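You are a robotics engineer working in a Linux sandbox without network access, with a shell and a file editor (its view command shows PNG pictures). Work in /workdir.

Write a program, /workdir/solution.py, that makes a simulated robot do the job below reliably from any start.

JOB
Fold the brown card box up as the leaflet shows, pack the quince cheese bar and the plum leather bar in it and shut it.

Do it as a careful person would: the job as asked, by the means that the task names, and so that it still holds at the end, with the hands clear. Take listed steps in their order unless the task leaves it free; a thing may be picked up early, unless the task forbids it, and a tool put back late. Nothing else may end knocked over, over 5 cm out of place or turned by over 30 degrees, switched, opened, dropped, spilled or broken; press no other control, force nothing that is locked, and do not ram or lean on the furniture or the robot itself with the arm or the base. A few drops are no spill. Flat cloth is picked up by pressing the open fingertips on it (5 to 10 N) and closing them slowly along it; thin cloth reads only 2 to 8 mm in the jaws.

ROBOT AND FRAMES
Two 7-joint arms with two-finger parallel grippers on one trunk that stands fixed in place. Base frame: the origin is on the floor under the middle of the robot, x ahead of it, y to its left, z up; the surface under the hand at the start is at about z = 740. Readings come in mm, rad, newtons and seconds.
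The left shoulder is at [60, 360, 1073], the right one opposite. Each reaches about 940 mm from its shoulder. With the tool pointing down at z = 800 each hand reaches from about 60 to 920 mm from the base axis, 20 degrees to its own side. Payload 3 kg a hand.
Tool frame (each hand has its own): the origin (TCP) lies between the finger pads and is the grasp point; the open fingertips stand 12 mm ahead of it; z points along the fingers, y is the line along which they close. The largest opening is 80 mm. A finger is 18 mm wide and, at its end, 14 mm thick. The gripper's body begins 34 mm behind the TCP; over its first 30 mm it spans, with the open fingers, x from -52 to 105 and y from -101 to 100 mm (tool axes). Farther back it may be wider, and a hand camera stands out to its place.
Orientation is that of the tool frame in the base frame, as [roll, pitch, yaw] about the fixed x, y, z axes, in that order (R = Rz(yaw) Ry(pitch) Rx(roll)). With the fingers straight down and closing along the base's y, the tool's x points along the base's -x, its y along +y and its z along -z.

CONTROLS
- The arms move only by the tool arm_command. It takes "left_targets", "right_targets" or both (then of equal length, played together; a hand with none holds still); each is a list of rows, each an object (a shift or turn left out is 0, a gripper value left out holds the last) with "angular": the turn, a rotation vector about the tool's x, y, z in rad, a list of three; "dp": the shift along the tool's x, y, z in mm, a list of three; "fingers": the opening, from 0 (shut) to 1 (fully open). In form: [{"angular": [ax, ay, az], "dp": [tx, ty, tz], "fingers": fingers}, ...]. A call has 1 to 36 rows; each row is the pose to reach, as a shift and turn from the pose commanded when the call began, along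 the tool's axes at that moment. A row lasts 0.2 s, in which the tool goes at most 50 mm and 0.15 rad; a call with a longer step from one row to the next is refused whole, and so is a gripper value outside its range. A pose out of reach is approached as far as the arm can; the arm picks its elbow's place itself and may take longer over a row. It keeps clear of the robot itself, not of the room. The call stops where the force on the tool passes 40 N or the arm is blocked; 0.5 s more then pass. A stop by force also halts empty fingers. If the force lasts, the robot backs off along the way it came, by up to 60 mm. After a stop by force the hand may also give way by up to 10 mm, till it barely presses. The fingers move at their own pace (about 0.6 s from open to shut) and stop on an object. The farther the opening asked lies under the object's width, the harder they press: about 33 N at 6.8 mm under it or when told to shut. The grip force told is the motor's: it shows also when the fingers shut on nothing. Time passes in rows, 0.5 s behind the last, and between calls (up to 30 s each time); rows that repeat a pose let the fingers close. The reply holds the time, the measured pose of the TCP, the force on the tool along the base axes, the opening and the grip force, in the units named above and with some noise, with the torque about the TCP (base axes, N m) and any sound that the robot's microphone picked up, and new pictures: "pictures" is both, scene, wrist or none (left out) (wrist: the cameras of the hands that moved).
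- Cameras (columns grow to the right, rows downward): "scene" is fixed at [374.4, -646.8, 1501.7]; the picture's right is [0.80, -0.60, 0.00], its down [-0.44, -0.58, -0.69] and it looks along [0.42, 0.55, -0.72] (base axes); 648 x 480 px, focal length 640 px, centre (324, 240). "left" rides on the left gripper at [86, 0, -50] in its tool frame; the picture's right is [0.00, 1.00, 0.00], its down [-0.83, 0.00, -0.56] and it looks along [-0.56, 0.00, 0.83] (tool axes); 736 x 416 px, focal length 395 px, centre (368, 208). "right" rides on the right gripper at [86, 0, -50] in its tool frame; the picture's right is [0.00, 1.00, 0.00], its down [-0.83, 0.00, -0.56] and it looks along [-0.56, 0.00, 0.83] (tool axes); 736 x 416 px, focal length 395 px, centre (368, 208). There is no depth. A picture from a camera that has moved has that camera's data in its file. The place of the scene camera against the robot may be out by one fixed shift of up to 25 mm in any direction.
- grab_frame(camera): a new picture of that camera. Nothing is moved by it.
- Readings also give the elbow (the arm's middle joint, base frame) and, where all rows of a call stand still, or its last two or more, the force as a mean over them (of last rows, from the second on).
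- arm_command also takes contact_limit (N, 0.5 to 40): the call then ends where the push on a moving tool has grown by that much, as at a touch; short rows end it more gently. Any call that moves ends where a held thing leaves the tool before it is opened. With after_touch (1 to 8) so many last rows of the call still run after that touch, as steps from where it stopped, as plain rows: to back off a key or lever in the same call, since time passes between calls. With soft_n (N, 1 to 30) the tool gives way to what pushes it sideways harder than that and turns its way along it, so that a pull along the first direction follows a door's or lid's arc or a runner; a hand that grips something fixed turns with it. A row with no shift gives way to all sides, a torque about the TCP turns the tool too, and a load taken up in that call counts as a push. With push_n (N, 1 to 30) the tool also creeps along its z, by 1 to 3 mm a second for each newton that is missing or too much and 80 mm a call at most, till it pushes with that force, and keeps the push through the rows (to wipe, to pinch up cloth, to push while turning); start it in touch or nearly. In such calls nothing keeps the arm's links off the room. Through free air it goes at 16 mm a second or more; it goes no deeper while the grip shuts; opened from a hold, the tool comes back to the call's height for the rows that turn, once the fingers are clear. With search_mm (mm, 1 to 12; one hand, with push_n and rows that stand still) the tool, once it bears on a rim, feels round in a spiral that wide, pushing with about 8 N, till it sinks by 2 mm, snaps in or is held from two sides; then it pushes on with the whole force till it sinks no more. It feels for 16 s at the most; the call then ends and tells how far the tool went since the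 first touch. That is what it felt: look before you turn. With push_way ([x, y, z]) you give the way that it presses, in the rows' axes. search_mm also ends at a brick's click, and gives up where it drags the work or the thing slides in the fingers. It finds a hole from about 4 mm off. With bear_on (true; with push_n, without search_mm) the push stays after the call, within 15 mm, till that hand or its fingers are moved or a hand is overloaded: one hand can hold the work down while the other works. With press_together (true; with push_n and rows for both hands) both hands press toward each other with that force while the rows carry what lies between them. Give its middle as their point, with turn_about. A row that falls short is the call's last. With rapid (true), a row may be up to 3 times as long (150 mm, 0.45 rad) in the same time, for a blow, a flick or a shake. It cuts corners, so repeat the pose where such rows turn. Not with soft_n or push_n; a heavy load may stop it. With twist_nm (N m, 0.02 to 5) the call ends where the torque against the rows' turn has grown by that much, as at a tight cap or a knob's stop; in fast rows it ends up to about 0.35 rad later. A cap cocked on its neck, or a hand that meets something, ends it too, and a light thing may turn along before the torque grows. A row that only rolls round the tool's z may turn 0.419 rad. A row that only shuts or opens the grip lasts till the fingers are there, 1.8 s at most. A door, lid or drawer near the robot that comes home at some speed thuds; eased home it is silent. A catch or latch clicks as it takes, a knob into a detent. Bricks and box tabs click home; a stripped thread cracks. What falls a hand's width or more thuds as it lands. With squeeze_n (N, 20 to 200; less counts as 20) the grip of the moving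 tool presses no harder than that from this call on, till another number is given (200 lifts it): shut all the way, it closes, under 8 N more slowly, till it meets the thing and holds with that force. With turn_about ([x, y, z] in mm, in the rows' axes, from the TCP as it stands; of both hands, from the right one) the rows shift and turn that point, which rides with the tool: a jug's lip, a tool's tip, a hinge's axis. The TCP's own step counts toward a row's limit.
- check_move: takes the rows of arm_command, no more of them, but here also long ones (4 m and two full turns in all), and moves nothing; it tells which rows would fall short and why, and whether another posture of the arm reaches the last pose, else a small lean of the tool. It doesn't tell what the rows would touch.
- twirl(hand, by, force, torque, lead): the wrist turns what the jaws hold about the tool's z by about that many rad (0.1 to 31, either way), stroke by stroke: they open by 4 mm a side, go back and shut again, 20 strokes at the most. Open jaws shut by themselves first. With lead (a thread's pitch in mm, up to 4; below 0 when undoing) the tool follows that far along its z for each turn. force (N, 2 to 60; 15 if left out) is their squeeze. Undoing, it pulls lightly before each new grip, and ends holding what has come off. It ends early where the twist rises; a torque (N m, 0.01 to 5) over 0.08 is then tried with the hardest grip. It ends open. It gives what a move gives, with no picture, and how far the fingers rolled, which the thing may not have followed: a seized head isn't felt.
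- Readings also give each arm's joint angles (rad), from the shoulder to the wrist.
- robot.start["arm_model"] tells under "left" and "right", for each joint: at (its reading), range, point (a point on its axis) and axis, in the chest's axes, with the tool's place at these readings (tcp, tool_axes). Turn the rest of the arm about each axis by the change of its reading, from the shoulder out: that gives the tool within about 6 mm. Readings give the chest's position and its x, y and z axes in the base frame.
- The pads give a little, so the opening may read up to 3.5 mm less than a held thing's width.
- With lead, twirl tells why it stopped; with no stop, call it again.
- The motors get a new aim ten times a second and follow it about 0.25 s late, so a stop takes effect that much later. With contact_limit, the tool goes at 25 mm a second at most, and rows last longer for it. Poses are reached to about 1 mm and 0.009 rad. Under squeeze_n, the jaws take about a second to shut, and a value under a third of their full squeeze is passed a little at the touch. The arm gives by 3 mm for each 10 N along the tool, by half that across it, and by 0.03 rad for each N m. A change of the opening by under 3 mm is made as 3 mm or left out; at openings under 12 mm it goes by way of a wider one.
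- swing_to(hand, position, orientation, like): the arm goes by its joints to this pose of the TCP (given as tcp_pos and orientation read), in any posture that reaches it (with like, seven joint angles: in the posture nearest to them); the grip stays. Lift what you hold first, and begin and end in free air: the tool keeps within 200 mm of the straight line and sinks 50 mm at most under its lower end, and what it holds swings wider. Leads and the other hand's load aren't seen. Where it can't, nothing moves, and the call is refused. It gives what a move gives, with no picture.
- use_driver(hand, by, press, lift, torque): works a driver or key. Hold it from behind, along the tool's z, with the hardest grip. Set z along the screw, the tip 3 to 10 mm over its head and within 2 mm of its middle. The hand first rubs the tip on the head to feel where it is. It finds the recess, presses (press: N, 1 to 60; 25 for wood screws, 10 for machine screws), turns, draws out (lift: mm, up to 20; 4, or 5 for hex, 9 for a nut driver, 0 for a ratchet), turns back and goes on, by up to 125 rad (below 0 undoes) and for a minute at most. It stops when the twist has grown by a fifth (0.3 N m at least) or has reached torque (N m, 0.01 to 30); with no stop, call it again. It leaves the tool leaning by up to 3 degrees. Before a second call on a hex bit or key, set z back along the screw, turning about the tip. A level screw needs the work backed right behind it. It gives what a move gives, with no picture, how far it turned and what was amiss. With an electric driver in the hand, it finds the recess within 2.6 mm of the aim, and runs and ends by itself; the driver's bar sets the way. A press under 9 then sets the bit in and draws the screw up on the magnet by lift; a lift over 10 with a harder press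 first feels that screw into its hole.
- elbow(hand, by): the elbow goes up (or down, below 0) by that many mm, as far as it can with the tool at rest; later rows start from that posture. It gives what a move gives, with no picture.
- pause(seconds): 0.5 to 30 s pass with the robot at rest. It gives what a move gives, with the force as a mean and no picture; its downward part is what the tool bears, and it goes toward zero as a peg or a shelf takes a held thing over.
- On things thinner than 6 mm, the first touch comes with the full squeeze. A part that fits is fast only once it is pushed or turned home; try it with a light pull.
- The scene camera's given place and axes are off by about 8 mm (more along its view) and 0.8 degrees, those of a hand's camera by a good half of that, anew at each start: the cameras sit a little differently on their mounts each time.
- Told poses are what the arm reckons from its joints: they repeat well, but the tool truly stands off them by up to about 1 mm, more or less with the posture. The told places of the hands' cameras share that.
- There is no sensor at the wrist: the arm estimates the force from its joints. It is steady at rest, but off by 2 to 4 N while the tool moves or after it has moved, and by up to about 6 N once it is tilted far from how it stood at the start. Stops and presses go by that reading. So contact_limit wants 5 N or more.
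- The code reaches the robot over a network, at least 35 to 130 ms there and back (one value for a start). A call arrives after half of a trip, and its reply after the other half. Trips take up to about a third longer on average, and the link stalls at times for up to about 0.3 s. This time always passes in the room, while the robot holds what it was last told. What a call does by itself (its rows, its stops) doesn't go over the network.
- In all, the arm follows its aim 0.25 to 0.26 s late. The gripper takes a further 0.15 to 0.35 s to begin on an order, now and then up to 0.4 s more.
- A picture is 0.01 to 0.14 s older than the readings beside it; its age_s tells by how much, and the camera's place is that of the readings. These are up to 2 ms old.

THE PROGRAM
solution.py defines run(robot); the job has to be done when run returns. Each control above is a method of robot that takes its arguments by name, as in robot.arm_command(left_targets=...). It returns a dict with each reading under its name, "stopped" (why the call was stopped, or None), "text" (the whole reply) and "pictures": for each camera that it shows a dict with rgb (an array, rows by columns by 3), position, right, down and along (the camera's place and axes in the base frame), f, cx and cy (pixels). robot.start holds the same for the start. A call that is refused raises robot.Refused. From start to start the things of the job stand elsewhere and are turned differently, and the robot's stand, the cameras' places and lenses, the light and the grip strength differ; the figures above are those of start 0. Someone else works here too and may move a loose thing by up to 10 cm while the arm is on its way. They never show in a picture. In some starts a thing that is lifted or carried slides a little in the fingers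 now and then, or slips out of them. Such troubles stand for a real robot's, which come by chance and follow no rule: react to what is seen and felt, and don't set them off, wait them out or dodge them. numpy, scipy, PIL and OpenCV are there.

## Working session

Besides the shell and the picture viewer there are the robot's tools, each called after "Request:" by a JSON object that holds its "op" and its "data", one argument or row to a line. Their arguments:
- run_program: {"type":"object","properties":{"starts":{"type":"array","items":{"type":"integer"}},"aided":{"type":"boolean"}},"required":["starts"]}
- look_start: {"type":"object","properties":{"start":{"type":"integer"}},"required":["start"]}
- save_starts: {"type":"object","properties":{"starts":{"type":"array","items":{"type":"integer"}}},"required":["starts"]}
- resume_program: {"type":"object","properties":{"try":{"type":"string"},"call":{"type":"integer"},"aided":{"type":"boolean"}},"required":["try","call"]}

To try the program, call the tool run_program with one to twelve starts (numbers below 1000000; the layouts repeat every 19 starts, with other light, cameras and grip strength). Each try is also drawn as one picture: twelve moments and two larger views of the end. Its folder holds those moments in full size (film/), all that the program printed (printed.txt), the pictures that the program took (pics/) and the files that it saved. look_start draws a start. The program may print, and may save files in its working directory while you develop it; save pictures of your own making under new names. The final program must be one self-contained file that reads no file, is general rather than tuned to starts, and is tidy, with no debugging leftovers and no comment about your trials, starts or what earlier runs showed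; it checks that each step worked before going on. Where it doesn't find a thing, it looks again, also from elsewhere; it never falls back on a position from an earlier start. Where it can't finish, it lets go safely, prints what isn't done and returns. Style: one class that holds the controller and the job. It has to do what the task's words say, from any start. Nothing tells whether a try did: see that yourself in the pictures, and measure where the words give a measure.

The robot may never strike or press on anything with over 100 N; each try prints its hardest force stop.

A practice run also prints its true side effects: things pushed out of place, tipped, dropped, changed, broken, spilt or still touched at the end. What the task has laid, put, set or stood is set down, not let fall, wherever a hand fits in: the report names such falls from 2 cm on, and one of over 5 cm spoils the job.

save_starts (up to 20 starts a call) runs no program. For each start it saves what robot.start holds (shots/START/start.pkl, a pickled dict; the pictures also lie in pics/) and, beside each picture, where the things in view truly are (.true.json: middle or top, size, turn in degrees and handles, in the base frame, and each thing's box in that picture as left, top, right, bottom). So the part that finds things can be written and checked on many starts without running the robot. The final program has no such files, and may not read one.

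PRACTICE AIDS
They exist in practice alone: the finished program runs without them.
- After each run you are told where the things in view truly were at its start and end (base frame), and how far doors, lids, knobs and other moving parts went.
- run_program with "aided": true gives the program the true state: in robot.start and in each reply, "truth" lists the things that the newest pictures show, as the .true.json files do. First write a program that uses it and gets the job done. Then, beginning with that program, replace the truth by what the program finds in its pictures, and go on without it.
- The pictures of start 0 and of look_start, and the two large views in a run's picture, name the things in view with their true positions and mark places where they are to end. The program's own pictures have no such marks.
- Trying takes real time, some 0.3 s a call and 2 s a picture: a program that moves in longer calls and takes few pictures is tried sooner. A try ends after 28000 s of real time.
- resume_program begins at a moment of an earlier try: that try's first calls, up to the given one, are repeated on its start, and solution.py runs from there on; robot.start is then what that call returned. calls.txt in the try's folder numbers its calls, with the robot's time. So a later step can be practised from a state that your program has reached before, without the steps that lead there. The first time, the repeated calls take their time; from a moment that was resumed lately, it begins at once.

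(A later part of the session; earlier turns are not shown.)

```bash
cd /workdir && cat src/e_fold.py
```

```text
    # ------------------------------------------------------------------ placing the box

    def standing_sides(self):
        return [s for s in (self.near_side(), -self.near_side()) if self.state.get(('side', s), 0) > 40]

    def is_at(self, inset, y, yaw, slack):
        askew = slack / 2 if self.state.get(('side', -1), 0) > 84 else slack
        return (abs(self.state['x'] - self.edge - inset) < slack and abs(self.state['y'] - y) < 25
                and abs(wrap(self.state['yaw'] - yaw)) < askew)

    def bring(self, hand, inset, y, yaw, _):
        """Takes the box to this distance from the table's edge, this y and this yaw (0 or -180)."""
        goal = {'x': self.edge + inset, 'y': y, 'yaw': yaw}
        if standing := self.standing_sides():
            self.carry(hand, standing, goal)
        else:
            self.drag(hand, goal)
        self.state.update(goal)

    def drag(self, hand, goal):
        """Slides the flat blank under the open fingertips. They slip, and it turns only while it travels."""
        start, turn, _ = self.at((0, -30, -4), -Z, self.own_end(hand) * Y)
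        end = start + (vec(goal['x'], goal['y'] - 30, start[2]) - start) / .87
        angle, direct = wrap(goal['yaw'] - self.state['yaw']), np.linalg.norm(end - start)
        detour = np.clip(4 * abs(angle) - direct / 2, 0, 90)
        gone = np.cumsum([direct, detour, detour])
        self.press(hand, (start, turn, 80), 60)
        self.move(hand, *[(point, spin(Z, 2.2 * angle * share) @ turn, None)
                          for point, share in zip((end, end - detour * Y, end), gone / gone[-1])], stride=10)
        self.move(hand, self.raised(hand, 30))

    def carry(self, hand, standing, goal):
        """Slides the box by a side wall. In a half turn its short end passes on the far side."""
        turn = goal['yaw'] + 90 - wrap(self.state['yaw'] + 90)
        s, camera_side = standing[0], self.own_end(hand) * Y
        if abs(turn) > 50:
            s, camera_side = min(standing), -Y
        wall = 'side', s
        angle = self.state[wall]

        def pose(opening, height=24, angle=angle):
            return self.at((s * (91.5 + height), -50, 1.5), -s * X, camera_side, opening, wall, {wall: angle})

        self.move(hand, *self.over(hand, pose(34, 75), 90), pose(34))
        self.pinch(hand, pose(0))
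        grip, tool, _ = pose(0, angle=max(angle, min(angle + 7, 88)))
        pivot = self.at((0, -70, 0), -Z, Y)[0]
        self.state.update(goal)
        shift = self.at((0, -70, 0), -Z, Y)[0] - pivot
        way = [(grip, tool, 0)]
        for t in np.linspace(0, 1, 4 + int(abs(turn) / 8))[1:]:
            swung = spin(Z, turn * t)
            bulge = vec(-50, -35, 0) * abs(turn) / 180 * math.sqrt(abs(sin(180 * t))) + 2 * Z * (t < 1)
            way.append((pivot + shift * t + bulge + swung @ (grip - pivot), swung @ tool, 0))
        self.move(hand, *way, pose(0))
        self.move(hand, pose(34))
        self.move(hand, pose(34, 75))

    def hold(self, hand, y, top):
        """Presses the box onto the table at this y, where its card is that high."""
        self.look_unmoved(hand)
        self.press(hand, self.at((0, y, top - 5), -Z, self.own_end(hand) * Y, 50), 110)

    def look_unmoved(self, hand, back=215, slack=8):
        x, y, yaw = (self.state[key] for key in ('x', 'y', 'yaw'))
        view = self.look(hand, back)
        if math.hypot(self.state['x'] - x, self.state['y'] - y) > slack or abs(wrap(self.state['yaw'] - yaw)) > slack / 2:
            raise Hitch('the box has moved')
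        return view

    # ------------------------------------------------------------------ folding

    def bend_up(self, hand, name, y, grip):
        """Takes a side or wing that overhangs the table's edge and bends it up."""
        _, hinge, out, _ = PANELS[name]

        def pose(angle, opening, radius=grip):
            return self.at(hinge + y * Y + out * radius, -out, self.own_end(hand) * Y, opening, name, {name: angle})

        self.move(hand, *self.over(hand, pose(90, 50, 90), 90), pose(55, 50, 75), pose(20, 50, 58), pose(20, 50))
        self.pinch(hand, pose(20, 0))
        self.move(hand, *[pose(angle, 0) for angle in np.linspace(20, 103, 11)[1:]])
        self.move(hand, pose(80, 0), pose(62, 0), pose(60, 40), pose(60, 40), pose(70, 60, 70))
        self.state[name] = 52

    def press_over(self, hand, name, y, most):
        """One finger pins the card while the other folds a bent side or wing far over, so that it stays up."""
        _, hinge, out, outline = PANELS[name]
        width, start = abs(outline[-2][0] - hinge[0]), self.state[name]
        pin = min(78, 84 - width * cos(start))

        def fork(lean, opening, height=-8):
            span = 14 + opening / 2
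            point = hinge + y * Y + out * (span * cos(lean) - pin) + Z * (1.5 + height + span * sin(lean))
            return self.at(point, out * sin(lean) - Z * cos(lean), self.own_end(hand) * Y, opening)

        def pushing(angle):
            """The outer finger's corner bears on the panel as far from the crease as a lean of 28 degrees allows."""
            radius = min(width - 8, (pin * sin(28) + 1.5) / max(sin(angle - 28), .1))
            x, z = pin + radius * cos(angle) + 1.5 * sin(angle), radius * sin(angle) - 1.5 * cos(angle) - 1.5
            return fork(math.degrees(math.atan2(z, x)), min(math.hypot(x, z) - 14, 80))

        closing = [pushing(angle) for angle in np.linspace(start - 15, most, 15)]
        self.move(hand, *self.over(hand, fork(10, 80, 55), 90), fork(10, 80, 3))
        self.move(hand, fork(10, 80, -2), fork(10, 80), fork(10, 80), *closing)
        self.wait(6)
        self.move(hand, *closing[-3:1:-2], fork(17, 76, 5), fork(10, 76, 60))
        self.state[name] = .59 * most
        if name[0] == 'side':
            self.state.update({('ear', name[1], e): min(0, 138 - most) for e in (-1, 1)})

    def open_ears(self, view, e):
        """The ears at that end that do not stand in yet."""
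        ears = [('ear', s, e) for s in (self.near_side(), -self.near_side())]
        self.state.update({ear: self.ear_angle(view, ear) for ear in ears})
        return [ear for ear in ears if self.state[ear] < 78]

    def fold_ears(self, hand, e):
        self.hold(OTHER[hand], -180 if e > 0 else 170, 3)
        for ear in self.open_ears(self.look_unmoved(hand), e):
            s, start = ear[1], self.state[ear]

            def pose(angle, opening, up=0):
                return self.at((s * (119.5 + up), e * 125, 1.5), -s * X, e * Y, opening, ear, {('side', s): 88, ear: angle})

            self.move(hand, *self.over(hand, pose(start, 40, 40), 90), pose(start, 40))
            self.pinch(hand, pose(start, 0))
            self.move(hand, *[pose(angle, 0) for angle in np.arange(147, start, -8)[::-1]])
            self.wait(3)
            self.move(hand, *[pose(angle, 0) for angle in range(138, 89, -8)], pose(90, 30), pose(90, 30, 45))
            self.state[ear] = 83
        self.move(OTHER[hand], self.raised(OTHER[hand], 60))

    def lift(self, hand, name, x, y, highest, rest):
        """Takes a flat panel by its end beside the table's edge, with the hand level, and swings it up."""
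        out, camera_side = self.near_side() * X, self.own_end(hand) * Y
        tips = x * out + vec(0, y, 1.5)

        def pose(angle, opening, back=0):
            return self.at(tips + back * out, -out, camera_side, opening, name, {name: angle})

        way_in = [self.at(tips + 24 * out + up * Z, -out * sin(tilt) - Z * cos(tilt), camera_side, 36)
                  for tilt, up in ((0, 130), (45, 90), (80, 50))]
        self.move(hand, *self.over(hand, way_in[0], 130), *way_in[1:], pose(0, 36, 24), pose(0, 36, 24), pose(0, 36))
        self.pinch(hand, pose(0, 0))
        self.move(hand, *[pose(angle, 0) for angle in np.arange(highest, 0, -8)[::-1]])
        self.check_pinch(hand)
        self.wait(2)
        self.move(hand, *[pose(angle, 0) for angle in np.arange(rest, highest, 8)[::-1]], pose(rest, 20))
        self.move(hand, pose(rest, 20, 24), pose(rest, 20, 24), *way_in[::-1])
        self.state[name] = rest

    def crease_back(self):
        """Tips the tray onto its back wall, which folds that wall up, and sets it down again."""
        hand, hinge = 'left', PANELS['back'][1]

        def pose(angle, opening, up=0):
            tipped = spin(X, angle)
            return self.at(hinge + tipped @ (vec(0, 83.2, 24 + up) - hinge), tipped @ -Z, self.near_side() * X, opening)

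        self.move(hand, *self.over(hand, pose(0, 40, 50), 100), pose(0, 40))
        self.pinch(hand, pose(0, 0), thickness=9.5)
        arc = [pose(angle, 0) for angle in np.linspace(0, 92, 13)]
        self.move(hand, *arc[1:])
        self.wait(1)
        self.move(hand, *arc[-2::-1])
        self.move(hand, *[pose(0, 40)] * 3, pose(0, 40, 60))
        self.state['back'] = 30

    def lay_lid_down(self):
        """Presses the lid back onto the table, where its wings and its flap are folded."""
        start = self.state['back'] + 12

        def pose(angle, up):
            point = vec(0, -86.5 - 100 * cos(angle), 100 * sin(angle) + up)
            return self.at(point, -Z, Y, 50)

        self.hold('right', 83, 52)
        self.move('left', *self.over('left', pose(start, 20), 220))
        self.move('left', *[pose(angle, 5) for angle in np.linspace(start, 0, 8)], stride=8)
        self.move('left', pose(0, -1), pose(0, -1), stride=3)
        self.wait(4)
        self.move('left', pose(0, 130))
        self.move('right', self.raised('right', 60))
        self.state['back'] = 0

    def pin_bottom(self, hand):
        """Pins the box's bottom with the fingertips, reaching in between the back ears."""
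        self.look_unmoved(hand)
        self.press(hand, self.at((0, -74, 1), vec(0, sin(20), -cos(20)), -Y, 20), 100)

    def roll_front(self):
        """Pushes the front wall up, rolls it over the ears, squeezes it flat and bears on it with the palm."""
        hand, self.clicks = 'right', 0

        def jaws(corner, opening, lean, shut=False):
            """corner: y and z of the inner finger's pad corner."""
            y, z = corner + vec(cos(lean), -sin(lean)) * opening / 2
            return self.at((0, y, z), vec(0, -sin(lean), -cos(lean)), self.near_side() * X, 0 if shut else opening)

        def knuckle(corner):
            return jaws(corner + 14 * vec(cos(20), -sin(20)), 50, 20)

        def on_front(angle, radius=88):
            return knuckle(vec(86.5, 1.5) + radius * vec(cos(angle), sin(angle)) + 1.5 * vec(sin(angle), -cos(angle)))

        def on_inner(angle, radius):
            top = min(.8 * angle, 90)
            corner = vec(86.5, 49.6) + 6.6 * vec(-sin(top), cos(top))
            corner += radius * vec(-sin(angle), cos(angle)) + 1.5 * vec(cos(angle), sin(angle))
            lean = np.interp(angle, (100, 150), (20, 0))
            return knuckle(corner) if angle <= 70 else jaws(corner, min(50, (88 - corner[0]) / cos(lean)), lean)

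        def squeeze(lean, opening, z=14):
            return jaws(vec(88, z) - opening * vec(cos(lean), -sin(lean)), opening, lean, shut=True)

        self.pin_bottom('left')
        self.look_unmoved(hand)
        if self.state['top'] + self.state['inner'] < 30:
            start = max(self.state['front'], 22)
            self.move(hand, *self.over(hand, on_front(start - 3, 125), 120))
            self.move(hand, knuckle(vec(86.5 + 125 * cos(start), 85 * sin(start))),
                      *[on_front(angle) for angle in np.linspace(start, 90, 9)])
            self.move(hand, *[on_inner(*point) for point in ((10, 36), (20, 36), (30, 36), (45, 36), (60, 37),
                                                             (70, 38), (80, 34), (90, 34))], stride=8)
        else:
            self.move(hand, *self.over(hand, jaws(vec(104, 104), 60, 40), 130), jaws(vec(72, 68), 60, 40))
            self.move(hand, jaws(vec(52, 56), 48, 30), stride=8)
        for stage in (((100, 35), (110, 37), (120, 39), (130, 42), (140, 44), (148, 44)), ((157, 40), (165, 38))):
            self.move(hand, *[on_inner(*point) for point in stage], stride=8)
        for lean, opening in ((0, 18), (4, 16), (8, 14), (12, 12), (6, 11), (0, 10)) * 2:
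            self.move(hand, squeeze(lean, opening))
            if lean == 0 and self.opening(hand) < 10.5:
                break
        for z in (3, 1, -1, -3):
            if self.clicks or self.opening(hand) > 11.5:
                break
            position, turn, _ = squeeze(0, 10, z)
            self.move(hand, self.raised(hand, 0, 13))
            self.move(hand, (position, turn, 13), stride=3)
            self.move(hand, (position, turn, 0))
        self.move(hand, (*squeeze(0, 10, 6)[:2], 40))
        self.move(hand, self.raised(hand, 120))
        self.move('left', self.raised('left', 70))
        self.state.update(LOCKED if self.clicks else SPRUNG)

    def press_front(self):
        """Presses on the rolled front wall, which drives its tabs into their slots."""
        self.state.update(LOCKED)
        self.press('right', self.at((0, 83, 46), -Z, self.near_side() * X, 0), 110)
        self.move('right', self.raised('right', 50))
```

```bash
cd /workdir && cat src/c_see.py src/d_find.py
```

```text
    # ------------------------------------------------------------------ seeing

    def picture(self, hand):
        return self.prepared(hand, self.robot.grab_frame(camera=hand)['pictures'][hand])

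    def prepared(self, hand, shot):
        """A picture with its warmth (red against blue) and the part that no gripper hides."""
        rgb = cv2.GaussianBlur(np.asarray(shot['rgb'], np.float32), (0, 0), .7)
        view = dict(shot, hand=hand, rgb=rgb, warmth=(rgb[..., 0] - rgb[..., 2]) / (rgb.sum(2) + 25))
        rows, columns = np.indices(rgb.shape[:2])
        aside, opening = abs(columns - shot['cx']), self.reply[hand + '_opening']
        seen = (rows < 300) | (aside < 1.7 * opening - 30) | (aside > 2 * opening + 80 + (rows - 300))
        seen = seen.astype(np.float32)
        position, turn = self.measured(OTHER[hand])
        parts = [(0, 0, -10, 12), (0, 40, -15, 22), (0, -40, -15, 22), (86, 0, -55, 32), (45, 0, -80, 32)]
        parts += [(0, y, -70, 48) for y in (-70, -35, 0, 35, 70)] + [(0, 0, -z, 70) for z in (140, 200, 260)]
        for *centre, radius in parts:
            pixel, depth = self.project(view, position + turn @ centre, depth=True)
            if depth > radius:
                cv2.circle(seen, tuple(map(int, pixel)), int(shot['f'] * radius / depth), 0, -1)
        view['seen'] = seen
        return view

    def camera(self, view, state=None):
        """Place and axes of a view's camera, corrected for how it really sits on its hand."""
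        told = np.column_stack([view['right'], view['down'], view['along']])
        mount = vec(*[(state or self.state).get((view['hand'], k), 0) for k in range(6)])
        return view['position'] + told @ mount[:3], told @ spin(mount[3:], 1)

    def project(self, view, points, state=None, depth=False):
        position, turn = self.camera(view, state)
        local = (points - position) @ turn
        pixels = view['f'] * local[..., :2] / np.maximum(local[..., 2:], 20) + (view['cx'] - .5, view['cy'] - .5)
        return (pixels, local[..., 2]) if depth else pixels

    def on_level(self, view, pixels, height):
        """The points at this height over the table that these pixels show."""
        position, turn = self.camera(view)
        flat = (np.asarray(pixels, float) - (view['cx'] - .5, view['cy'] - .5)) / view['f']
        rays = np.concatenate([flat, np.ones_like(flat[..., :1])], -1) @ turn.T
        return position + rays * (TABLE + height - position[2]) / rays[..., 2:]

    def from_above(self, view, image, xs, ys, height):
        """The image redrawn on a level grid."""
        grid = np.stack(np.meshgrid(xs, ys, [TABLE + height], indexing='ij'), -1)[:, :, 0]
        return sample(image, self.project(view, grid))

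    def card(self, view):
        """From 0 where there is no card to 1 where there is."""
        return np.clip((view['warmth'] - self.card_warmth[view['hand']]) / .05 + 1.7, 0, 1).astype(np.float32)

    def faces(self, state):
        """The outlines of the card's lower face, its middle and its upper face."""
        return [np.c_[PANELS[name][3], np.full(len(PANELS[name][3]), z)] @ turn.T + shift
                for name, (turn, shift) in unfold(state).items() for z in (0, 1.5, 3)]

    def silhouette(self, view, state):
        mask = np.zeros(view['seen'].shape, np.float32)
        faces = self.faces(state)
        pixels = np.round(16 * self.project(view, np.concatenate(faces), state)).astype(np.int32)
        for face in np.split(pixels, np.cumsum([len(face) for face in faces])[:-1]):
            cv2.fillPoly(mask, [face], 1, shift=4)
        return mask

    def contour(self, view, state):
        """The rim samples that lie on the silhouette: panel numbers, flat points, outward normals."""
        mask = self.silhouette(view, state)
        low, high, ahead = (self.project(view, carried(state, RIM_PANEL, RIM_POINT + step), state)
                            for step in (0, 3 * Z, RIM_WAY))
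        along = ahead - low
        length = np.linalg.norm(along, axis=1, keepdims=True)
        found = []
        for sign in (-1, 1):
            normal = sign * along[:, ::-1] * (1, -1) / np.maximum(length, 1e-6)
            upper = (((high - low) * normal).sum(1) > 0)[:, None]
            line = np.where(upper, high, low)[:, None] + normal[:, None] * vec(2, 4, 6, -4)[:, None]
            keep = (sample(mask, line[:, :3]).max(1) < .3) & (sample(view['seen'], line).min(1) > .99)
            keep &= length[:, 0] > .25
            found.append((RIM_PANEL[keep], (RIM_POINT + upper * 3 * Z)[keep], normal[keep]))
        return [np.concatenate(part) for part in zip(*found)]

    def edge_offsets(self, view, pixels, normals, reach):
        """How far out from each pixel the card ends; nan where it does not within reach."""
        steps = np.arange(-reach - 3, reach + 4)
        line = pixels[:, None] + normals[:, None] * steps[:, None]
        card, seen = sample(self.card(view), line), sample(view['seen'], line)
        drop = card[:, :-6] + card[:, 1:-5] + card[:, 2:-4] - card[:, 4:-2] - card[:, 5:-1] - card[:, 6:]
        drop *= (seen[:, :-6] > .99) & (seen[:, 6:] > .99)
        best = (drop * (1 - .5 * (steps[3:-3] / (reach + 1)) ** 2)).argmax(1)
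        rows = np.arange(len(best))
        near = card[rows[:, None], best[:, None] + np.arange(1, 6)]
        return np.where(drop[rows, best] > 1.8, steps[best + 3] + near.sum(1) - 2.5, np.nan)

    def fit(self, views, state, spread, reaches=(16, 10, 6, 4, 3, 3)):
        """Draws the model's silhouette onto the card's edges; gives it with the share that fits.

        spread names the values that may change, each with how far it is likely to be off.
        """
        start, state, share = state, dict(state), 0
        prior = np.diag(1 / vec(*spread.values()) ** 2)
        for reach in reaches:
            slopes, offsets = [], []
            for view in views:
                numbers, points, normals = self.contour(view, state)
                if len(numbers) < 25:
                    return state, 0
                trials = [state] + [{**state, key: state.get(key, 0) + .1} for key in spread]
                pixels, *nudged = [self.project(view, carried(t, numbers, points), t) for t in trials]
                slopes.append(np.column_stack([((p - pixels) * normals).sum(1) / .1 for p in nudged]))
                offsets.append(self.edge_offsets(view, pixels, normals, reach))
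            slopes, offsets = np.concatenate(slopes), np.concatenate(offsets)
            found = np.isfinite(offsets)
            slopes, offsets = slopes[found], offsets[found]
            drift = vec(*[state.get(key, 0) - start.get(key, 0) for key in spread])
            change = np.zeros(len(spread))
            for scale in (reach, reach / 2, reach / 4):
                weights = .3 / (1 + ((offsets - slopes @ change) / scale) ** 2) ** 2
                change = np.linalg.solve((slopes.T * weights) @ slopes + prior,
                                         (slopes.T * weights) @ offsets - prior @ drift)
            state.update({key: state.get(key, 0) + step for key, step in zip(spread, change)})
            share = (abs(offsets - slopes @ change) < 1.5).sum() / len(found)
        return state, share

    def search(self, view, state):
        """The place and turn at which the box, folded as it is, covers the most card in the view."""
        cell, half = 4, 90
        xs, ys = np.arange(0, 1500, cell), np.arange(-1000, 800, cell)
        votes = self.from_above(view, (2 * self.card(view) - 1) * view['seen'], xs, ys, 3)
        votes[xs > 1100] = 0
        eye = self.camera(view)[0]
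        best = -np.inf, state
        for yaw in range(0, 360, 3):
            shape = np.zeros((2 * half + 1, 2 * half + 1), np.float32)
            for face in self.faces({**state, 'yaw': yaw})[2::3]:
                level = eye + (face - eye) * (TABLE + 3 - eye[2]) / np.minimum(face[:, 2:] - eye[2], -50)
                corners = (level[:, 1::-1] - (state['y'], state['x'])) / cell + half
                cv2.fillPoly(shape, [np.round(corners).astype(np.int32)], 1)
            _, score, _, (column, row) = cv2.minMaxLoc(cv2.matchTemplate(votes, shape, cv2.TM_CCORR))
            if score > best[0]:
                best = score, {**state, 'x': float(xs[row + half]), 'y': float(ys[column + half]), 'yaw': yaw}
        return best[1]

    def sweep(self, view, state, loose):
        """The state with those of these creases' angles that cover the most card."""
        votes = (2 * self.card(view) - 1) * view['seen']
        return max((state | dict(zip(loose, angles)) for angles in itertools.product(*loose.values())),
                   key=lambda trial: float((self.silhouette(view, trial) * votes).sum()))

    def locate(self, view, loose):
        """The state that fits the view best, with the share of the outline that fits.

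        loose names the creases whose angles are open, each with the angles to try.
        """
        def settle(state):
            spread = {'x': 8, 'y': 8, 'yaw': 3} | {name: 1.5 for name in PANELS if abs(state.get(name, 0)) > 5}
            state = self.fit([view], state, spread | dict.fromkeys(loose, 1.5), (16, 10, 6))[0]
            return self.fit([view], self.sweep(view, state, loose), spread | dict.fromkeys(loose, 8), (8, 5, 4, 3, 3))

        found = [settle(self.state), settle(self.sweep(view, self.state, loose))]
        if all(share < .8 for _, share in found):
            found.append(settle(self.search(view, self.state)))
        return max(found, key=lambda pair: pair[1])

    def look(self, hand, back, loose=None, across=0, height=230, aside=False):
        """Finds the box with the camera standing `back` from its middle: on that hand's side, or on the robot's."""
        for _ in range(6):
            side, other = (self.near_side() * X, Y) if aside else (self.own_end(hand) * Y, X)
            position, turn, _ = self.at(side * (back - 86) + other * across + Z * (height - 12), -Z, side)
            line = self.reach(hand, position)
            self.hover(hand, position - unit(line) * max(0, np.linalg.norm(line) - 770), turn[:, 0])
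            view = self.picture(hand)
            state, share = self.locate(view, loose or {})
            moved = math.hypot(state['x'] - self.state['x'], state['y'] - self.state['y'])
            moved += 3 * abs(wrap(state['yaw'] - self.state['yaw']))
            if share > .65:
                self.state = state
                if moved < 30:
                    return view
            else:
                height, back = min(height + 60, 380), back + 50
        raise Stuck('the box cannot be made out')

    def ear_angle(self, view, ear):
        """An ear stands against other card, so its angle is read from the shading at its cut rim."""
        grey = np.log(view['rgb'].sum(2) + 25)
        rim = RIM_PANEL == list(PANELS).index(ear)
        rim &= (abs(RIM_POINT[:, 0]) > 100) & (abs(RIM_POINT[:, 1]) > 95)

        def contrast(angle):
            pixels, ahead = (self.project(view, carried(self.state | {ear: angle}, RIM_PANEL[rim],
                                                        RIM_POINT[rim] + 1.5 * Z + step)) for step in (0, RIM_WAY[rim]))
            along = (ahead - pixels) / np.linalg.norm(ahead - pixels, axis=1, keepdims=True)
            line = pixels[:, None] + (along[:, ::-1] * (1, -1))[:, None] * np.arange(-4, 5)[:, None]
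            steps = abs(np.diff(sample(grey, line), axis=1)).sum(1)
            return np.sqrt(steps * sample(view['seen'], line).min(1)).mean()

        return max(np.arange(-24, 120.), key=contrast)

    def survey(self):
        """Finds the flat blank and the table's edges; the blank's views also calibrate both cameras."""
        self.rest('left')
        self.hover('right', vec(540, -280, TABLE + 330), -X)
        views = [self.picture('right')]
        middle = self.on_level(views[0], (views[0]['cx'], views[0]['cy']), 0)
        self.state = self.search(views[0], {'x': middle[0], 'y': middle[1]})
        y = min(max(self.state['y'], -350), -80)
        for hand, position, side in (('right', (670, y + 130), Y), ('right', (670, y - 250), -Y),
                                     ('left', (660, y + 190), Y), ('left', (560, y + 170), -X)):
            if hand == 'left':
                self.rest('right')
            self.hover(hand, vec(*position, TABLE + 290), side)
            views.append(self.picture(hand))
        spread = {'x': 20, 'y': 20, 'yaw': 5} | {(hand, k): 4 if k < 3 else .5 for hand in SIDE for k in range(6)}
        state = self.fit(views, self.state, spread, (24, 20, 16, 10, 6))[0]
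        for hand in SIDE:
            self.card_warmth[hand] = np.median(np.concatenate(
                [view['warmth'][self.silhouette(view, state) * view['seen'] > 0] for view in views if view['hand'] == hand]))
        self.state = self.fit(views, state, spread, (10, 6, 4, 3, 3))[0]
        if min(self.fit([view], self.state, {'x': 1e-3}, (3,))[1] for view in views) < .7:
            raise Hitch('the views of the blank do not agree')
        self.hover('left', vec(580, 230, TABLE + 330), -X)
        views.append(self.picture('left'))
        self.edge = self.table_edge(views[1:4], np.arange(700, 400., -1), np.arange(-600, 200., 4), 0)
        self.table_end = self.table_edge(views[-1:], np.arange(self.edge + 20, self.edge + 330, 4), np.arange(250, 650.), 1)
        for name in BARS:
            sightings = [bar for view in views if (bar := self.spot_bar(view, name))]
            if sightings:
                self.bars[name] = min(sightings, key=lambda bar: bar['misfit'])

    def table_edge(self, views, xs, ys, axis):
        """Where the blue top ends, going along the grid's xs (axis 0) or ys (axis 1)."""
        votes = 0
        for view in views:
            clear = view['seen'] * (1 - cv2.dilate(self.silhouette(view, self.state), np.ones((9, 9))))
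            blue = (view['warmth'] < self.card_warmth[view['hand']] - .165).astype(np.float32)
            clear, blue = (np.moveaxis(self.from_above(view, image, xs, ys, 0), axis, 0) for image in (clear, blue))
            votes = votes + (clear[:-8] * clear[8:] * blue[:-8] * (1 - blue[8:])).sum(1)
        return float((xs, ys)[axis][4 + np.convolve(votes, np.ones(7), 'same').argmax()])

    def spot_bar(self, view, name):
        """Fits a bar's outline to the patch of its colour; misfit tells how well, in pixels."""
        red, green, blue = np.moveaxis(view['rgb'], 2, 0)
        if name == BARS[0]:
            colour = (view['warmth'] > self.card_warmth[view['hand']] + .055) & (green > .68 * red)
        else:
            colour = (red + blue) / 2 - green > .05 * (red + green + blue + 25)
        colour = cv2.morphologyEx((colour & (view['seen'] > 0)).astype(np.uint8), cv2.MORPH_OPEN, np.ones((3, 3)))
        colour = cv2.morphologyEx(colour, cv2.MORPH_CLOSE, np.ones((7, 7)))
        ways = vec(*[(cos(a), sin(a)) for a in range(0, 360, 5)])
        corners = vec(*[(x, y, z) for x in (-54, 54) for y in (-23, 23) for z in (1.5, 18.5)])
        found = []
        for outline in cv2.findContours(colour, cv2.RETR_EXTERNAL, cv2.CHAIN_APPROX_NONE)[0]:
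            hull = cv2.convexHull(outline)[:, 0]
            (x, y), size, yaw = cv2.minAreaRect(self.on_level(view, hull, 12)[:, :2].astype(np.float32))
            if not (1500 < size[0] * size[1] < 14000 and self.edge < x < self.edge + 520 and y < self.table_end):
                continue

            def misses(bar):
                pixels = self.project(view, corners @ spin(Z, bar[2]).T + vec(bar[0], bar[1], TABLE + 1))
                return (pixels @ ways.T).max(0) - (hull @ ways.T).max(0) - .5

            result = least_squares(misses, (x, y, yaw + 90 * (size[1] > size[0])), loss='soft_l1')
            found.append(dict(zip(('x', 'y', 'yaw'), result.x), misfit=result.fun.std()))
        return min(found, key=lambda bar: bar['misfit'], default=None)

    def find_bar(self, name):
        """Looks at a bar from close by, searching the table where it is not at its last place."""
        places = [(self.edge + dx, y) for y in (250, 50, -150) for dx in (100, 300)]
        for _ in range(10):
            last = self.bars.pop(name, None)
            if not last and not places:
                break
            target = vec(*((last['x'], last['y']) if last else places.pop(0)), 0)
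            hand = 'left' if np.linalg.norm(self.reach('left', target)) < 900 else 'right'
            line = self.reach(hand, target)
            if SIDE[hand] * (target[1] - self.aim[OTHER[hand]][0][1]) < 280:
                self.rest(OTHER[hand])
            back = max(50 if last else 90, np.linalg.norm(line) - 750)
            self.hover(hand, target - unit(line) * back + Z * (TABLE + (210 if last else 320)), -line)
            bar = self.spot_bar(self.picture(hand), name)
            if bar:
                self.bars[name] = bar
                if math.dist(target[:2], (bar['x'], bar['y'])) < (50 if bar['misfit'] < 2.5 else 15):
                    return bar
        raise Stuck(f'the {name} cannot be found')
```

```bash
cd /workdir && cat src/f_pack.py src/z_run.py; cat build.sh; cat dev/hook.py dev/ed.py dev/mk.py dev/x2.py dev/tr.py
```

```text
    # ------------------------------------------------------------------ the bars

    def rake(self, bar):
        """Draws a bar that lies too far off for an upright grip toward the left arm, with a fingertip on it."""
        point = vec(bar['x'], bar['y'], 0)
        left_line = self.reach('left', point)
        hand = min(SIDE, key=lambda hand: np.linalg.norm(self.reach(hand, point)))
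        line = self.reach(hand, point)
        tilt = np.interp(np.linalg.norm(line), (780, 815, 845, 865, 885), (0, 10, 20, 30, 38))
        turn = axes(unit(line) * sin(tilt) - Z * cos(tilt), vec(cos(15), -sin(15), 0))
        start = point - 4 * unit(line) + Z * (TABLE + 16.5 + abs(turn[2, :2]) @ (9, 14)) - 12 * turn[:, 2]
        end = start - unit(left_line) * (np.linalg.norm(left_line) - 725)
        self.rest(OTHER[hand])
        self.move(hand, *self.over(hand, (start + 50 * Z - 60 * unit(line), turn, 0), 170), (start + 10 * Z, turn, 0))
        self.move(hand, (start, turn, 0), (start, turn, 0), stride=5)
        self.move(hand, (end, turn, 0), stride=12)
        self.move(hand, self.raised(hand, 50))
        bar['x'], bar['y'] = end[:2] + 12 * turn[:2, 2]

    def in_box(self, bar):
        """A bar's x and y in the box frame."""
        return (spin(Z, -self.state['yaw']) @ vec(bar['x'] - self.state['x'], bar['y'] - self.state['y'], 0))[:2]

    def carry_bar(self, name, goal, clear):
        """Takes a bar up by that much and sets it down where goal() tells."""
        hand, bar = 'left', self.bars[name]

        def pose(place, up, opening):
            level = 3 * (max(abs(self.in_box(place))) < 85)
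            heading = wrap(place['yaw'] + 60, 180) - 60
            return vec(place['x'], place['y'], TABLE + level + 20 + up), spin(Z, heading) @ DOWN, opening

        def set_down(place):
            self.move(hand, *self.over(hand, pose(place, 8, 0), 20 + clear), pose(place, 0, 0), squeeze_n=20)
            self.move(hand, pose(place, 0, 55))
            self.move(hand, pose(place, 80, 55), squeeze_n=200)
            self.bars[name] = dict(place)

        wide = 58 if max(abs(self.in_box(bar))) < 85 else 70
        self.move(hand, *self.over(hand, pose(bar, 30, wide), 120), pose(bar, 0, wide))
        self.move(hand, pose(bar, 0, 0), squeeze_n=20)
        if not 43 < self.opening(hand) < 53:
            raise Hitch(f'the {name} is not in the fingers')
        try:
            place = goal()
            self.move(hand, *self.over(hand, pose(place, clear - 3, 0), 20 + clear), squeeze_n=20)
            place = goal()
            if np.linalg.norm(self.reach(hand, (place['x'], place['y']))) > 785:
                raise Hitch(f'the place for the {name} is out of reach')
            set_down(place)
        except Hitch:
            self.bars[name] = dict(bar, x=self.aim[hand][0][0], y=self.aim[hand][0][1])
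            if self.opening(hand) > 40 and self.reply[hand + '_finger_force'] > 8:
                set_down(bar)
            raise

    def put_bar(self, name, goal, slack, clear):
        """Brings a bar to where goal() tells, within this slack across and along it."""
        for _ in range(8):
            try:
                place, bar = goal(), self.find_bar(name)
                off = spin(Z, -place['yaw']) @ vec(bar['x'] - place['x'], bar['y'] - place['y'], 0)
                if (abs(off[1]) < slack and abs(off[0]) < 1.6 * slack and bar['misfit'] < 2.5
                        and abs(wrap(bar['yaw'] - place['yaw'], 180)) < slack):
                    return
                if np.linalg.norm(self.reach('left', (bar['x'], bar['y']))) > 790:
                    self.rake(bar)
                else:
                    self.carry_bar(name, goal, clear)
            except Hitch as trouble:
                print(f'Moving the {name}:', trouble)
                self.withdraw()
        raise Stuck(f'the {name} is not in its place')

    def park_bars(self):
        """Lays the bars side by side beyond the room that the folding needs."""
        spots = [{'x': self.edge + inset, 'y': min(self.table_end - 68, 325), 'yaw': 90} for inset in (178, 263)]
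        for name in BARS:
            if name not in self.bars:
                self.find_bar(name)
        names = sorted(BARS, key=lambda name: np.linalg.norm(self.reach('left', (self.bars[name]['x'], self.bars[name]['y']))))
        second = self.bars[names[1]]
        spots.sort(key=lambda spot: -math.hypot(spot['x'] - second['x'], spot['y'] - second['y']))
        for name, spot in zip(names, spots):
            self.put_bar(name, lambda: spot, 15, 26)

    def pack(self, name, x, place):
        def goal():
            self.look('right', 400)
            middle = self.at((x, -5, 0), -Z, Y)[0]
            return {'x': middle[0], 'y': middle[1], 'yaw': self.state['yaw'] + 90}

        self.step('the box is not ready for packing', ('right', 400), lambda _: self.is_at(*place), place, None)
        self.put_bar(name, goal, 8, 62)

    # ------------------------------------------------------------------ shutting

    def shut(self):
        """The left hand swings the lid up; the right lowers it while the left turns the flap in."""
        back, lid, flap = (self.state.get(name, 0) for name in ('back', 'lid', 'flap'))
        flap = max(flap, 75 - back - lid)

        def on_flap(t, opening, out=0):
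            angles = {'back': back + (90 - back) * min(1.15 * t, 1), 'lid': lid + (35 - lid) * t ** 3,
                      'flap': flap + (50 - flap) * t}
            return self.at((-30, -315.6 - out, 1.5), Y, -X, opening, 'flap', angles)

        def astride(gap):
            """One finger behind the back wall, the other on the lid, which is open by gap degrees."""
            along, up, closing = vec(cos(gap), sin(gap)), vec(-sin(gap), cos(gap)), vec(cos(25), sin(25))
            y, z = vec(-86.5, 49.7) + 56.9 * along + (1.5 + max(0, 14 * sin(gap - 25))) * up - 30 * closing
            return self.at((30, y, z), vec(0, sin(25), -cos(25)), -X, 60)

        def guide(y, z):
            """The shut fingers' inner corner at this point."""
            return self.at((0, y + 9 * cos(10), z - 9 * sin(10)), vec(0, -sin(10), -cos(10)), Y, 0)

        def lower(gaps, enough):
            for gap in gaps:
                self.move('right', astride(gap), stride=2)
                if self.measured('right')[0][2] < astride(enough)[0][2]:
                    break

        self.move('left', *self.over('left', on_flap(0, 56, 55), 130 + 2 * back), on_flap(0, 56))
        self.pinch('left', on_flap(0, 0))
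        self.move('left', *[on_flap(t, 0) for t in np.linspace(0, 1, 16)[1:]])
        self.check_pinch('left')
        self.state.update(back=86, lid=39, flap=52)
        self.look_unmoved('right', 235, slack=20)
        position, turn, _ = astride(55)
        self.move('right', *self.over('right', (position + vec(0, -60, 10), turn, 60), 140), astride(55))
        self.move('left', *[on_flap(1, 40)] * 3, on_flap(1, 40, 60))
        self.move('right', *[astride(gap) for gap in (50, 45, 40, 35, 30, 25, 21, 17)], stride=4)
        self.move('left', on_flap(1, 40, 120), *self.over('left', guide(150, 150), 150), guide(112, 72))
        self.move('left', guide(98, 70), guide(85, 62), guide(73, 57), stride=5)
        lower((13, 10, 7, 4, 1), 9.5)
        self.move('left', guide(100, 62))
        lower((3, 0, -3), 1.5)
        self.move('left', guide(140, 80))
        self.move('right', (self.aim['right'][0] + vec(0, -100, 160), turn, None))
        self.state.update(back=88, lid=92, flap=87)

    def press_lid(self):
        self.press('left', self.at((0, 55, 49), -Z, Y, 50), 120)
        self.move('left', self.raised('left', 50))

    def lid_gap(self):
        return 180 - self.state.get('back', 0) - self.state.get('lid', 0)

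    # ------------------------------------------------------------------ the job

    def step(self, lack, sight, done, place, action):
        """Looks, brings the box to the step's place and acts, till a look shows that the step is done."""
        hand, tries = sight[0], 5
        for _ in range(16):
            try:
                self.rest(OTHER[hand])
                if done(self.look(*sight)):
                    return
                if not tries:
                    break
                if self.is_at(*place):
                    tries -= 1
                    action()
                else:
                    self.bring(hand, *place)
            except Hitch as trouble:
                print(f'While {lack}:', trouble)
                self.withdraw()
        raise Stuck(lack)

    def stand_up(self, hand, name, place):
        """Bends a side or wing at the table's edge and presses it over, farther each time, till it stays upright."""
        y, grip, least = (0, 22, 85.5) if name[0] == 'side' else (-232, 18, 90)
        sight = hand, 190 - y, {name: range(0, 103, 3)}, 30 * name[1]
        aims = itertools.count((least + 1) / .595, 2)
        self.step(f'a {name[0]} is not bent', sight, lambda _: self.state[name] > 40, place,
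                  lambda: self.bend_up(hand, name, y, grip))
        self.step(f'a {name[0]} does not stand', sight, lambda _: self.state[name] > least, (*place[:3], 24),
                  lambda: self.press_over(hand, name, y, min(next(aims), self.state[name] + 85)))

    def fold_tray(self):
        self.stand_up('right', ('side', -1), (87, -140, -5, 10))
        self.stand_up('right', ('side', 1), (87, -180, -180, 10))
        place = 66, -60, -180, 6
        for hand, e in (('right', 1), ('left', -1)):
            self.step('the ears are not folded in', (hand, 215), lambda view: not self.open_ears(view, e), place,
                      lambda: self.fold_ears(hand, e))
        self.step('the front wall is not raised', ('right', 240, {'front': range(0, 91, 3)}),
                  lambda _: self.state['front'] > 19, (66, -60, -180, 4), lambda: self.lift('right', 'front', 78.5, 121.5, 58, 30))
        loose = {'front': range(15, 94, 3), 'top': (0, 50), 'inner': (0, 55)}
        self.step('the front wall is not locked', ('right', 215, loose),
                  lambda _: self.state['front'] > 80 and self.clicks, (66, -60, -180, 12),
                  lambda: self.press_front() if self.state['front'] > 80 else self.roll_front())
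        self.state.update(LOCKED)

    def fold_lid(self):
        sight, place = ('left', 330, {'back': range(0, 61, 3)}), (66, -60, -180, 20)
        self.step('the back wall is not raised', sight, lambda _: self.state['back'] > 14, place, self.crease_back)
        self.step('the lid does not lie flat', sight, lambda _: self.state['back'] < 3, place, self.lay_lid_down)
        self.step('the flap is not bent', ('left', 410, {'flap': range(0, 76, 3)}), lambda _: self.state['flap'] > 38,
                  (49, -125, -180, 4), lambda: self.lift('left', 'flap', 61, -321.6, 88, 50))
        self.stand_up('left', ('wing', 1), (87, -125, -180, 10))
        self.stand_up('right', ('wing', -1), (87, 80, 0, 10))

    def pack_and_shut(self):
        for name, x in zip(BARS, (-35, 35)):
            self.pack(name, x, (87, 80, 0, 20))
        loose = {'back': range(0, 91, 6), 'lid': range(0, 97, 6), 'flap': (47, 87)}
        self.step('the box is not shut', ('left', 200, loose, -60, 340, True),
                  lambda _: self.lid_gap() < 7, (90, 190, 0, 12),
                  lambda: self.press_lid() if self.lid_gap() < 15 else self.shut())

    def find_everything(self):
        for _ in range(3):
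            try:
                return self.survey()
            except Hitch as trouble:
                print('While looking round:', trouble)
        raise Stuck('the flat box cannot be found')

    def work(self):
        stages = [('finding the things', self.find_everything), ('making room', self.park_bars),
                  ('folding the tray', self.fold_tray), ('folding the lid', self.fold_lid),
                  ('packing and shutting', self.pack_and_shut)]
        try:
            while stages:
                stages[0][1]()
                stages.pop(0)
            print('The box is folded, packed and shut.')
        except (Stuck, Hitch) as trouble:
            print(f'Given up: {trouble}. Not done:', ', '.join(name for name, _ in stages))
            self.withdraw()
        for hand in SIDE:
            try:
                self.rest(hand)
            except Hitch as trouble:
                print('While clearing the hands,', trouble)


def run(robot):
    BoxPacker(robot).work()
#!/bin/sh
# build.sh final | dev [extra files]
cd /workdir
if [ "$1" = final ]; then cat src/[a-f]_*.py src/z_run.py > solution.py; else shift; cat src/[a-f]_*.py dev/hook.py "$@" > solution.py; fi
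python3 -c "import ast;ast.parse(open('/workdir/solution.py').read())" && wc -l solution.py


# ---- development only
import pickle, traceback
NAMES = {'front wall': 'front', 'wall top': 'top', 'inner wall': 'inner', 'back wall': 'back', 'lid': 'lid', 'lid flap': 'flap'}
for _w, _s in (('right', -1), ('left', 1)):
    NAMES.update({_w + ' side': ('side', _s), _w + ' lid wing': ('wing', _s), _w + ' front ear': ('ear', _s, 1), _w + ' back ear': ('ear', _s, -1)})
def short(k): return k if isinstance(k, str) else k[0][0] + ''.join('+' if v > 0 else '-' for v in k[1:])
class Spy:
    def __init__(s, robot):
        s.robot = robot; s.start = robot.start; s.Refused = robot.Refused; s.T = {}; s.n = 0; s.log = []; s.note(robot.start)
    def note(s, r):
        for t in r.get('truth') or []: s.T[t['name'].replace('brown card box ', '')] = t
    def __getattr__(s, name):
        def call(**kw):
            r = getattr(s.robot, name)(**kw); s.n += 1; s.note(r)
            if name == 'grab_frame': return r
            if name == 'swing_to': s.say('  !! %d swing %s' % (s.n, kw['hand']), True)
            for l in r['text'].split('\n'):
                if any(w in l for w in ('reach', 'heard', 'stopped')): s.say('  !! %d %s' % (s.n, l[:170]), True)
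            s.say('    c%d t%.0f ' % (s.n, r['time_s']) + ' '.join('%s%s o%.1f F%s q%.1f/%.1f/%.1f' % (h[0], np.round(r[h + '_tcp_pos']).astype(int).tolist(), r[h + '_opening'], np.round(r[h + '_ft_force']).astype(int).tolist(), *[r[h + '_joint angles'][k] for k in (2, 4, 5)]) for h in SIDE if h + '_targets' in kw or kw.get('hand') == h)
                  + ' ' + ' '.join('%s=%.1f' % (short(NAMES[k]), t['now']) for k, t in s.T.items() if k in NAMES and abs(t['now']) > 1.5) + (' box%s' % (s.T['brown card box']['centre'] + [s.T['brown card box']['yaw']]) if 'brown card box' in s.T else ''))
            return r
        return call
    def say(s, text, loud=False):
        open('trace.txt', 'a').write(text + '\n')
        if loud: open('loud.txt', 'a').write(text + '\n')
class Dev(BoxPacker):
    HELP = False
    def truth(self):
        T = self.robot.T
        if 'brown card box' not in T: return None
        b = T['brown card box']; st = {'x': b['centre'][0], 'y': b['centre'][1], 'yaw': wrap(b['yaw'] - 180)}
        st.update({v: T[k]['now'] for k, v in NAMES.items() if k in T})
        return st
    def picture(self, hand):
        view = super().picture(hand)
        self.robot.log.append({'n': self.robot.n, 'hand': hand, 'position': view['position'], 'state': dict(self.state), 'truth': self.truth(), 'warmth': dict(self.card_warmth), 'edge': (self.edge, self.table_end),
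                               'reply': {k: v for k, v in self.reply.items() if k not in ('pictures', 'text', 'truth')}, 'bars': {n: self.robot.T.get(n) for n in BARS}, 'stack': [f.name for f in traceback.extract_stack()[-6:-1]]})
        return view
    def locate(self, view, loose):
        state, share = super().locate(view, loose)
        self.robot.log[-1].update(loose=loose, result=dict(state), share=share)
        t = self.truth()
        msg = '  look %d %s t%.0f sh%.2f (%.0f %.0f %.1f) ' % (self.robot.n, view['hand'][0], self.reply['time_s'], share, state['x'] - self.edge, state['y'], wrap(state['yaw'])) + ' '.join('%s=%.0f' % (short(k), state[k]) for k in loose)
        if t is None: self.robot.say(msg, share < .8); return state, share
        err = {k: wrap(state.get(k, 0) - t[k]) for k in ('x', 'y', 'yaw', *loose) if k in t}
        bad = share < .66 or any(abs(v) > (3.5 if k in ('x', 'y') else 2 if k == 'yaw' else 6) for k, v in err.items())
        self.robot.say(msg + ' err ' + ' '.join('%s%.1f' % (short(k), v) for k, v in err.items()) + (' BAD' if bad else ''), bad)
        if bad and self.HELP:
            self.robot.say('     truth ' + ' '.join('%s=%.0f' % (short(k), v) for k, v in t.items() if abs(v) > 2))
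            return {**state, **{k: (v if abs(v) > 3 or k in ('x', 'y', 'yaw') else 0) for k, v in t.items()}}, 1
        return state, share
    def ear_angle(self, view, ear):
        a = super().ear_angle(view, ear); t = self.truth()
        self.robot.log[-1].setdefault('ears', []).append(ear)
        if t is None or ear not in t: self.robot.say('  ear %s %.0f' % (short(ear), a)); return a
        self.robot.say('  ear %s %.0f true %.1f' % (short(ear), a, t[ear]), abs(a - t[ear]) > 4)
        return t[ear] if self.HELP else a
    def find_bar(self, name):
        bar = super().find_bar(name); t = self.robot.T.get(name)
        err = (bar['x'] - t['centre'][0], bar['y'] - t['centre'][1], wrap(bar['yaw'] - t['yaw'], 180)) if t else (0, 0, 0)
        self.robot.say('  bar %d %s (%.0f %.0f %.0f) misfit %.1f err %.1f %.1f %.1f' % (self.robot.n, name[0], bar['x'], bar['y'], bar['yaw'], bar['misfit'], *err), max(map(abs, err)) > 3.5)
        return bar
    def survey(self):
        super().survey(); t = self.truth() or self.state
        self.robot.say('survey t%.0f edge %.0f end %.0f err %.1f %.1f %.1f' % (self.reply['time_s'], self.edge, self.table_end, *[wrap(self.state[k] - t[k]) for k in ('x', 'y', 'yaw')]), True)
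    def step(self, lack, *a):
        n = self.robot.n
        super().step(lack, *a); t = self.truth() or self.state
        new = {k: round(v) for k, v in t.items() if k in PANELS}; old = getattr(self, 'shown', {}); self.shown = new
        self.robot.say('ok c%d t%.0f %s | ' % (self.robot.n, self.reply['time_s'], lack.replace(' is not', '').replace(' does not', '').replace('the ', '')) + ' '.join('%s=%d' % (short(k), v) for k, v in new.items() if abs(v - old.get(k, 0)) > 2), True)
        self.keep()
    def keep(self):
        pickle.dump(self.robot.log, open('log.pkl', 'wb'))
        self.marks = getattr(self, 'marks', {}); self.marks[self.robot.n] = {k: getattr(self, k) for k in ('state', 'card_warmth', 'edge', 'table_end', 'bars', 'aim')}
        self.marks[self.robot.n] = pickle.loads(pickle.dumps(self.marks[self.robot.n]))
        pickle.dump(self.marks, open('marks.pkl', 'wb'))
def run(robot):
    j = Dev(Spy(robot))
    try: j.work()
    finally: j.keep()
def sub(p,a,b):
    p=p if '/' in p else 'src/'+{'a':'a_head','b':'b_move','c':'c_see','d':'d_find','e':'e_fold','f':'f_pack'}[p]+'.py'
    s=open(p).read()
    if a not in s: print('MISSING in',p,':',a[:70]); return
    if s.count(a)>1: print('MULTI',s.count(a),p,a[:70])
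    open(p,'w').write(s.replace(a,b))
def between(p,a,b,new):
    p=p if '/' in p else 'src/'+{'a':'a_head','b':'b_move','c':'c_see','d':'d_find','e':'e_fold','f':'f_pack'}[p]+'.py'
    s=open(p).read(); i=s.index(a); k=s.index(b,i) if b else len(s); open(p,'w').write(s[:i]+new+s[k:])
"""mk.py RUN:MARK ... -> dev/_marks.py with the controller's memory at these marks"""
import sys,pickle,base64,glob
M=[]
for a in sys.argv[1:]:
    run,n=a.split(':'); d=f'/workdir/runs/{run.replace("_","_start")}'
    m=pickle.load(open(d+'/marks.pkl','rb'))[int(n)]
    t=[float(l.split()[1]) for l in open(d+'/calls.txt') if l.split()[0]==n][0]
    M.append((t,m)); print(a,t)
open('/workdir/dev/_marks.py','w').write(f'''
import base64
MARKS = pickle.loads(base64.b64decode({base64.b64encode(pickle.dumps(M))!r}))
def resumed(robot):
    j = Dev(Spy(robot))
    m = min(MARKS, key=lambda m: abs(m[0] - robot.start['time_s']) + sum(np.linalg.norm(m[1]['aim'][h][0] - j.aim[h][0]) for h in SIDE))[1]
    for k in ('state', 'card_warmth', 'edge', 'table_end', 'bars'): setattr(j, k, m[k])
    return j
''')
def run(robot):
    j = resumed(robot); say = j.robot.say
    j.robot.say = lambda t, loud=False: say(re.sub(r' e[-+]-=\S+', '', t), True)
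    try:
        j.look('right', 215, {'front': range(15, 94, 3)})
        j.roll_front()
    except Hitch as e: print(e)
    finally: j.keep()
"""tr.py RUN FROM TO : the trace, with only the angles that changed"""
import sys,re
d,a,b=sys.argv[1],int(sys.argv[2]),int(sys.argv[3]); last={}
for l in open(f'/workdir/runs/{d.replace("_","_start")}/trace.txt'):
    m=re.match(r'\s*(?:ok c|c|look |!! |bar )(\d+)',l)
    if m: n=int(m[1])
    elif not last: continue
    l=l.strip()
    if l.startswith('c'):
        now=dict(re.findall(r'(\S+)=(\S+)',l)); box=re.search(r'box\[(.*)\]',l); 
        if box: now['box']=box[1].replace('.0','').replace(' ','')
        head=re.sub(r' \S+=\S+','',l.split(' box[')[0]).replace(', ',',')
        l=head+' '+' '.join(f'{k}={v}' for k,v in now.items() if last.get(k)!=v)+''.join(f' {k}=0' for k in last if k not in now); last=now
    if a<=n<=b: print(l[:230])
```

```bash
cd /workdir && ls runs | tail -12 && ls runs/045_start0 | head -20 && cat runs/045_start0/printed.txt && cat runs/045_start0/loud.txt | cut -c1-200
```

```text
042_start6
042_start7
043_start13
044_start13
045_start0
045_start1
045_start13
045_start14
045_start3
045_start5
045_start6
045_start7
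calls.txt
film
film.png
log.pkl
loud.txt
marks.pkl
pics
printed.txt
solution.py
trace.txt
Moving the quince cheese bar: the left hand was stopped: stopped in row 6 (left hand): the held thing left the tool; the commanded pose is now the measured one
Moving the quince cheese bar: the quince cheese bar is not in the fingers
While a side is not bent: the right hand was stopped: stopped in row 24 (right hand): the force on the tool passed its limit at 40 N (the readings are from after the stop); the commanded pose is now the measured one
While a side is not bent: the right hand was stopped: stopped in row 13 (right hand): the force on the tool passed its limit at 40 N (the readings are from after the stop); the commanded pose is now the measured one
The box is folded, packed and shut.
survey t26 edge 523 end 500 err 1.4 0.4 0.7
  !! 19 stopped in row 6 (left hand): the held thing left the tool; the commanded pose is now the measured one
  !! 61 stopped in row 24 (right hand): the force on the tool passed its limit at 40 N (the readings are from after the stop); the commanded pose is now the measured one
  !! 69 stopped in row 13 (right hand): the force on the tool passed its limit at 40 N (the readings are from after the stop); the commanded pose is now the measured one
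ok c80 t158 a side bent | s-=50
ok c93 t194 a side stand | s-=86 e-+=-10 e--=-10
ok c108 t231 a side bent | s+=50
ok c121 t268 a side stand | s+=87 e++=-11 e+-=-11
ok c149 t326 ears are not folded in | e-+=84 e++=84
ok c171 t376 ears are not folded in | e--=84 e+-=83
ok c182 t402 front wall raised | front=28
  !! 200 heard: click, click
  look 206 r t440 sh0.99 (70 -56 -179.8) front=90 top=50 inner=55 err x1.7 y0.9 yaw0.2 front0.2 top-32.9 inner-41.2 BAD
ok c206 t440 front wall locked | front=89 top=83 inner=96 s-=89 e-+=90 s+=90 e++=90
ok c217 t465 back wall raised | back=32
ok c231 t498 lid lie flat | back=0
ok c248 t532 flap bent | back=3 flap=47
  look 257 l t545 sh0.79 (89 -125 -179.9) w+=7 err x0.7 y-0.4 yaw0.1 w+6.5 BAD
ok c263 t561 a wing bent | w+=50
ok c276 t597 a wing stand | w+=92
  look 286 r t620 sh0.79 (89 85 0.4) w-=11 err x0.6 y1.2 yaw0.4 w-10.3 BAD
  look 292 r t636 sh0.74 (90 89 -0.0) w-=44 err x1.3 y4.2 yaw-0.0 w--5.3 BAD
ok c292 t636 a wing bent | w-=50
  look 293 r t636 sh0.74 (90 90 -0.0) w-=45 err x1.4 y4.7 yaw-0.0 w--5.1 BAD
  look 299 r t655 sh0.79 (94 90 0.2) w-=76 err x-0.4 y5.1 yaw0.2 w--0.9 BAD
ok c305 t673 a wing stand | w-=94
ok c307 t675 box ready for packing | 
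ok c323 t698 box ready for packing | 
ok c370 t787 box shut | back=88 lid=94 flap=86 e--=90 e+-=90
```

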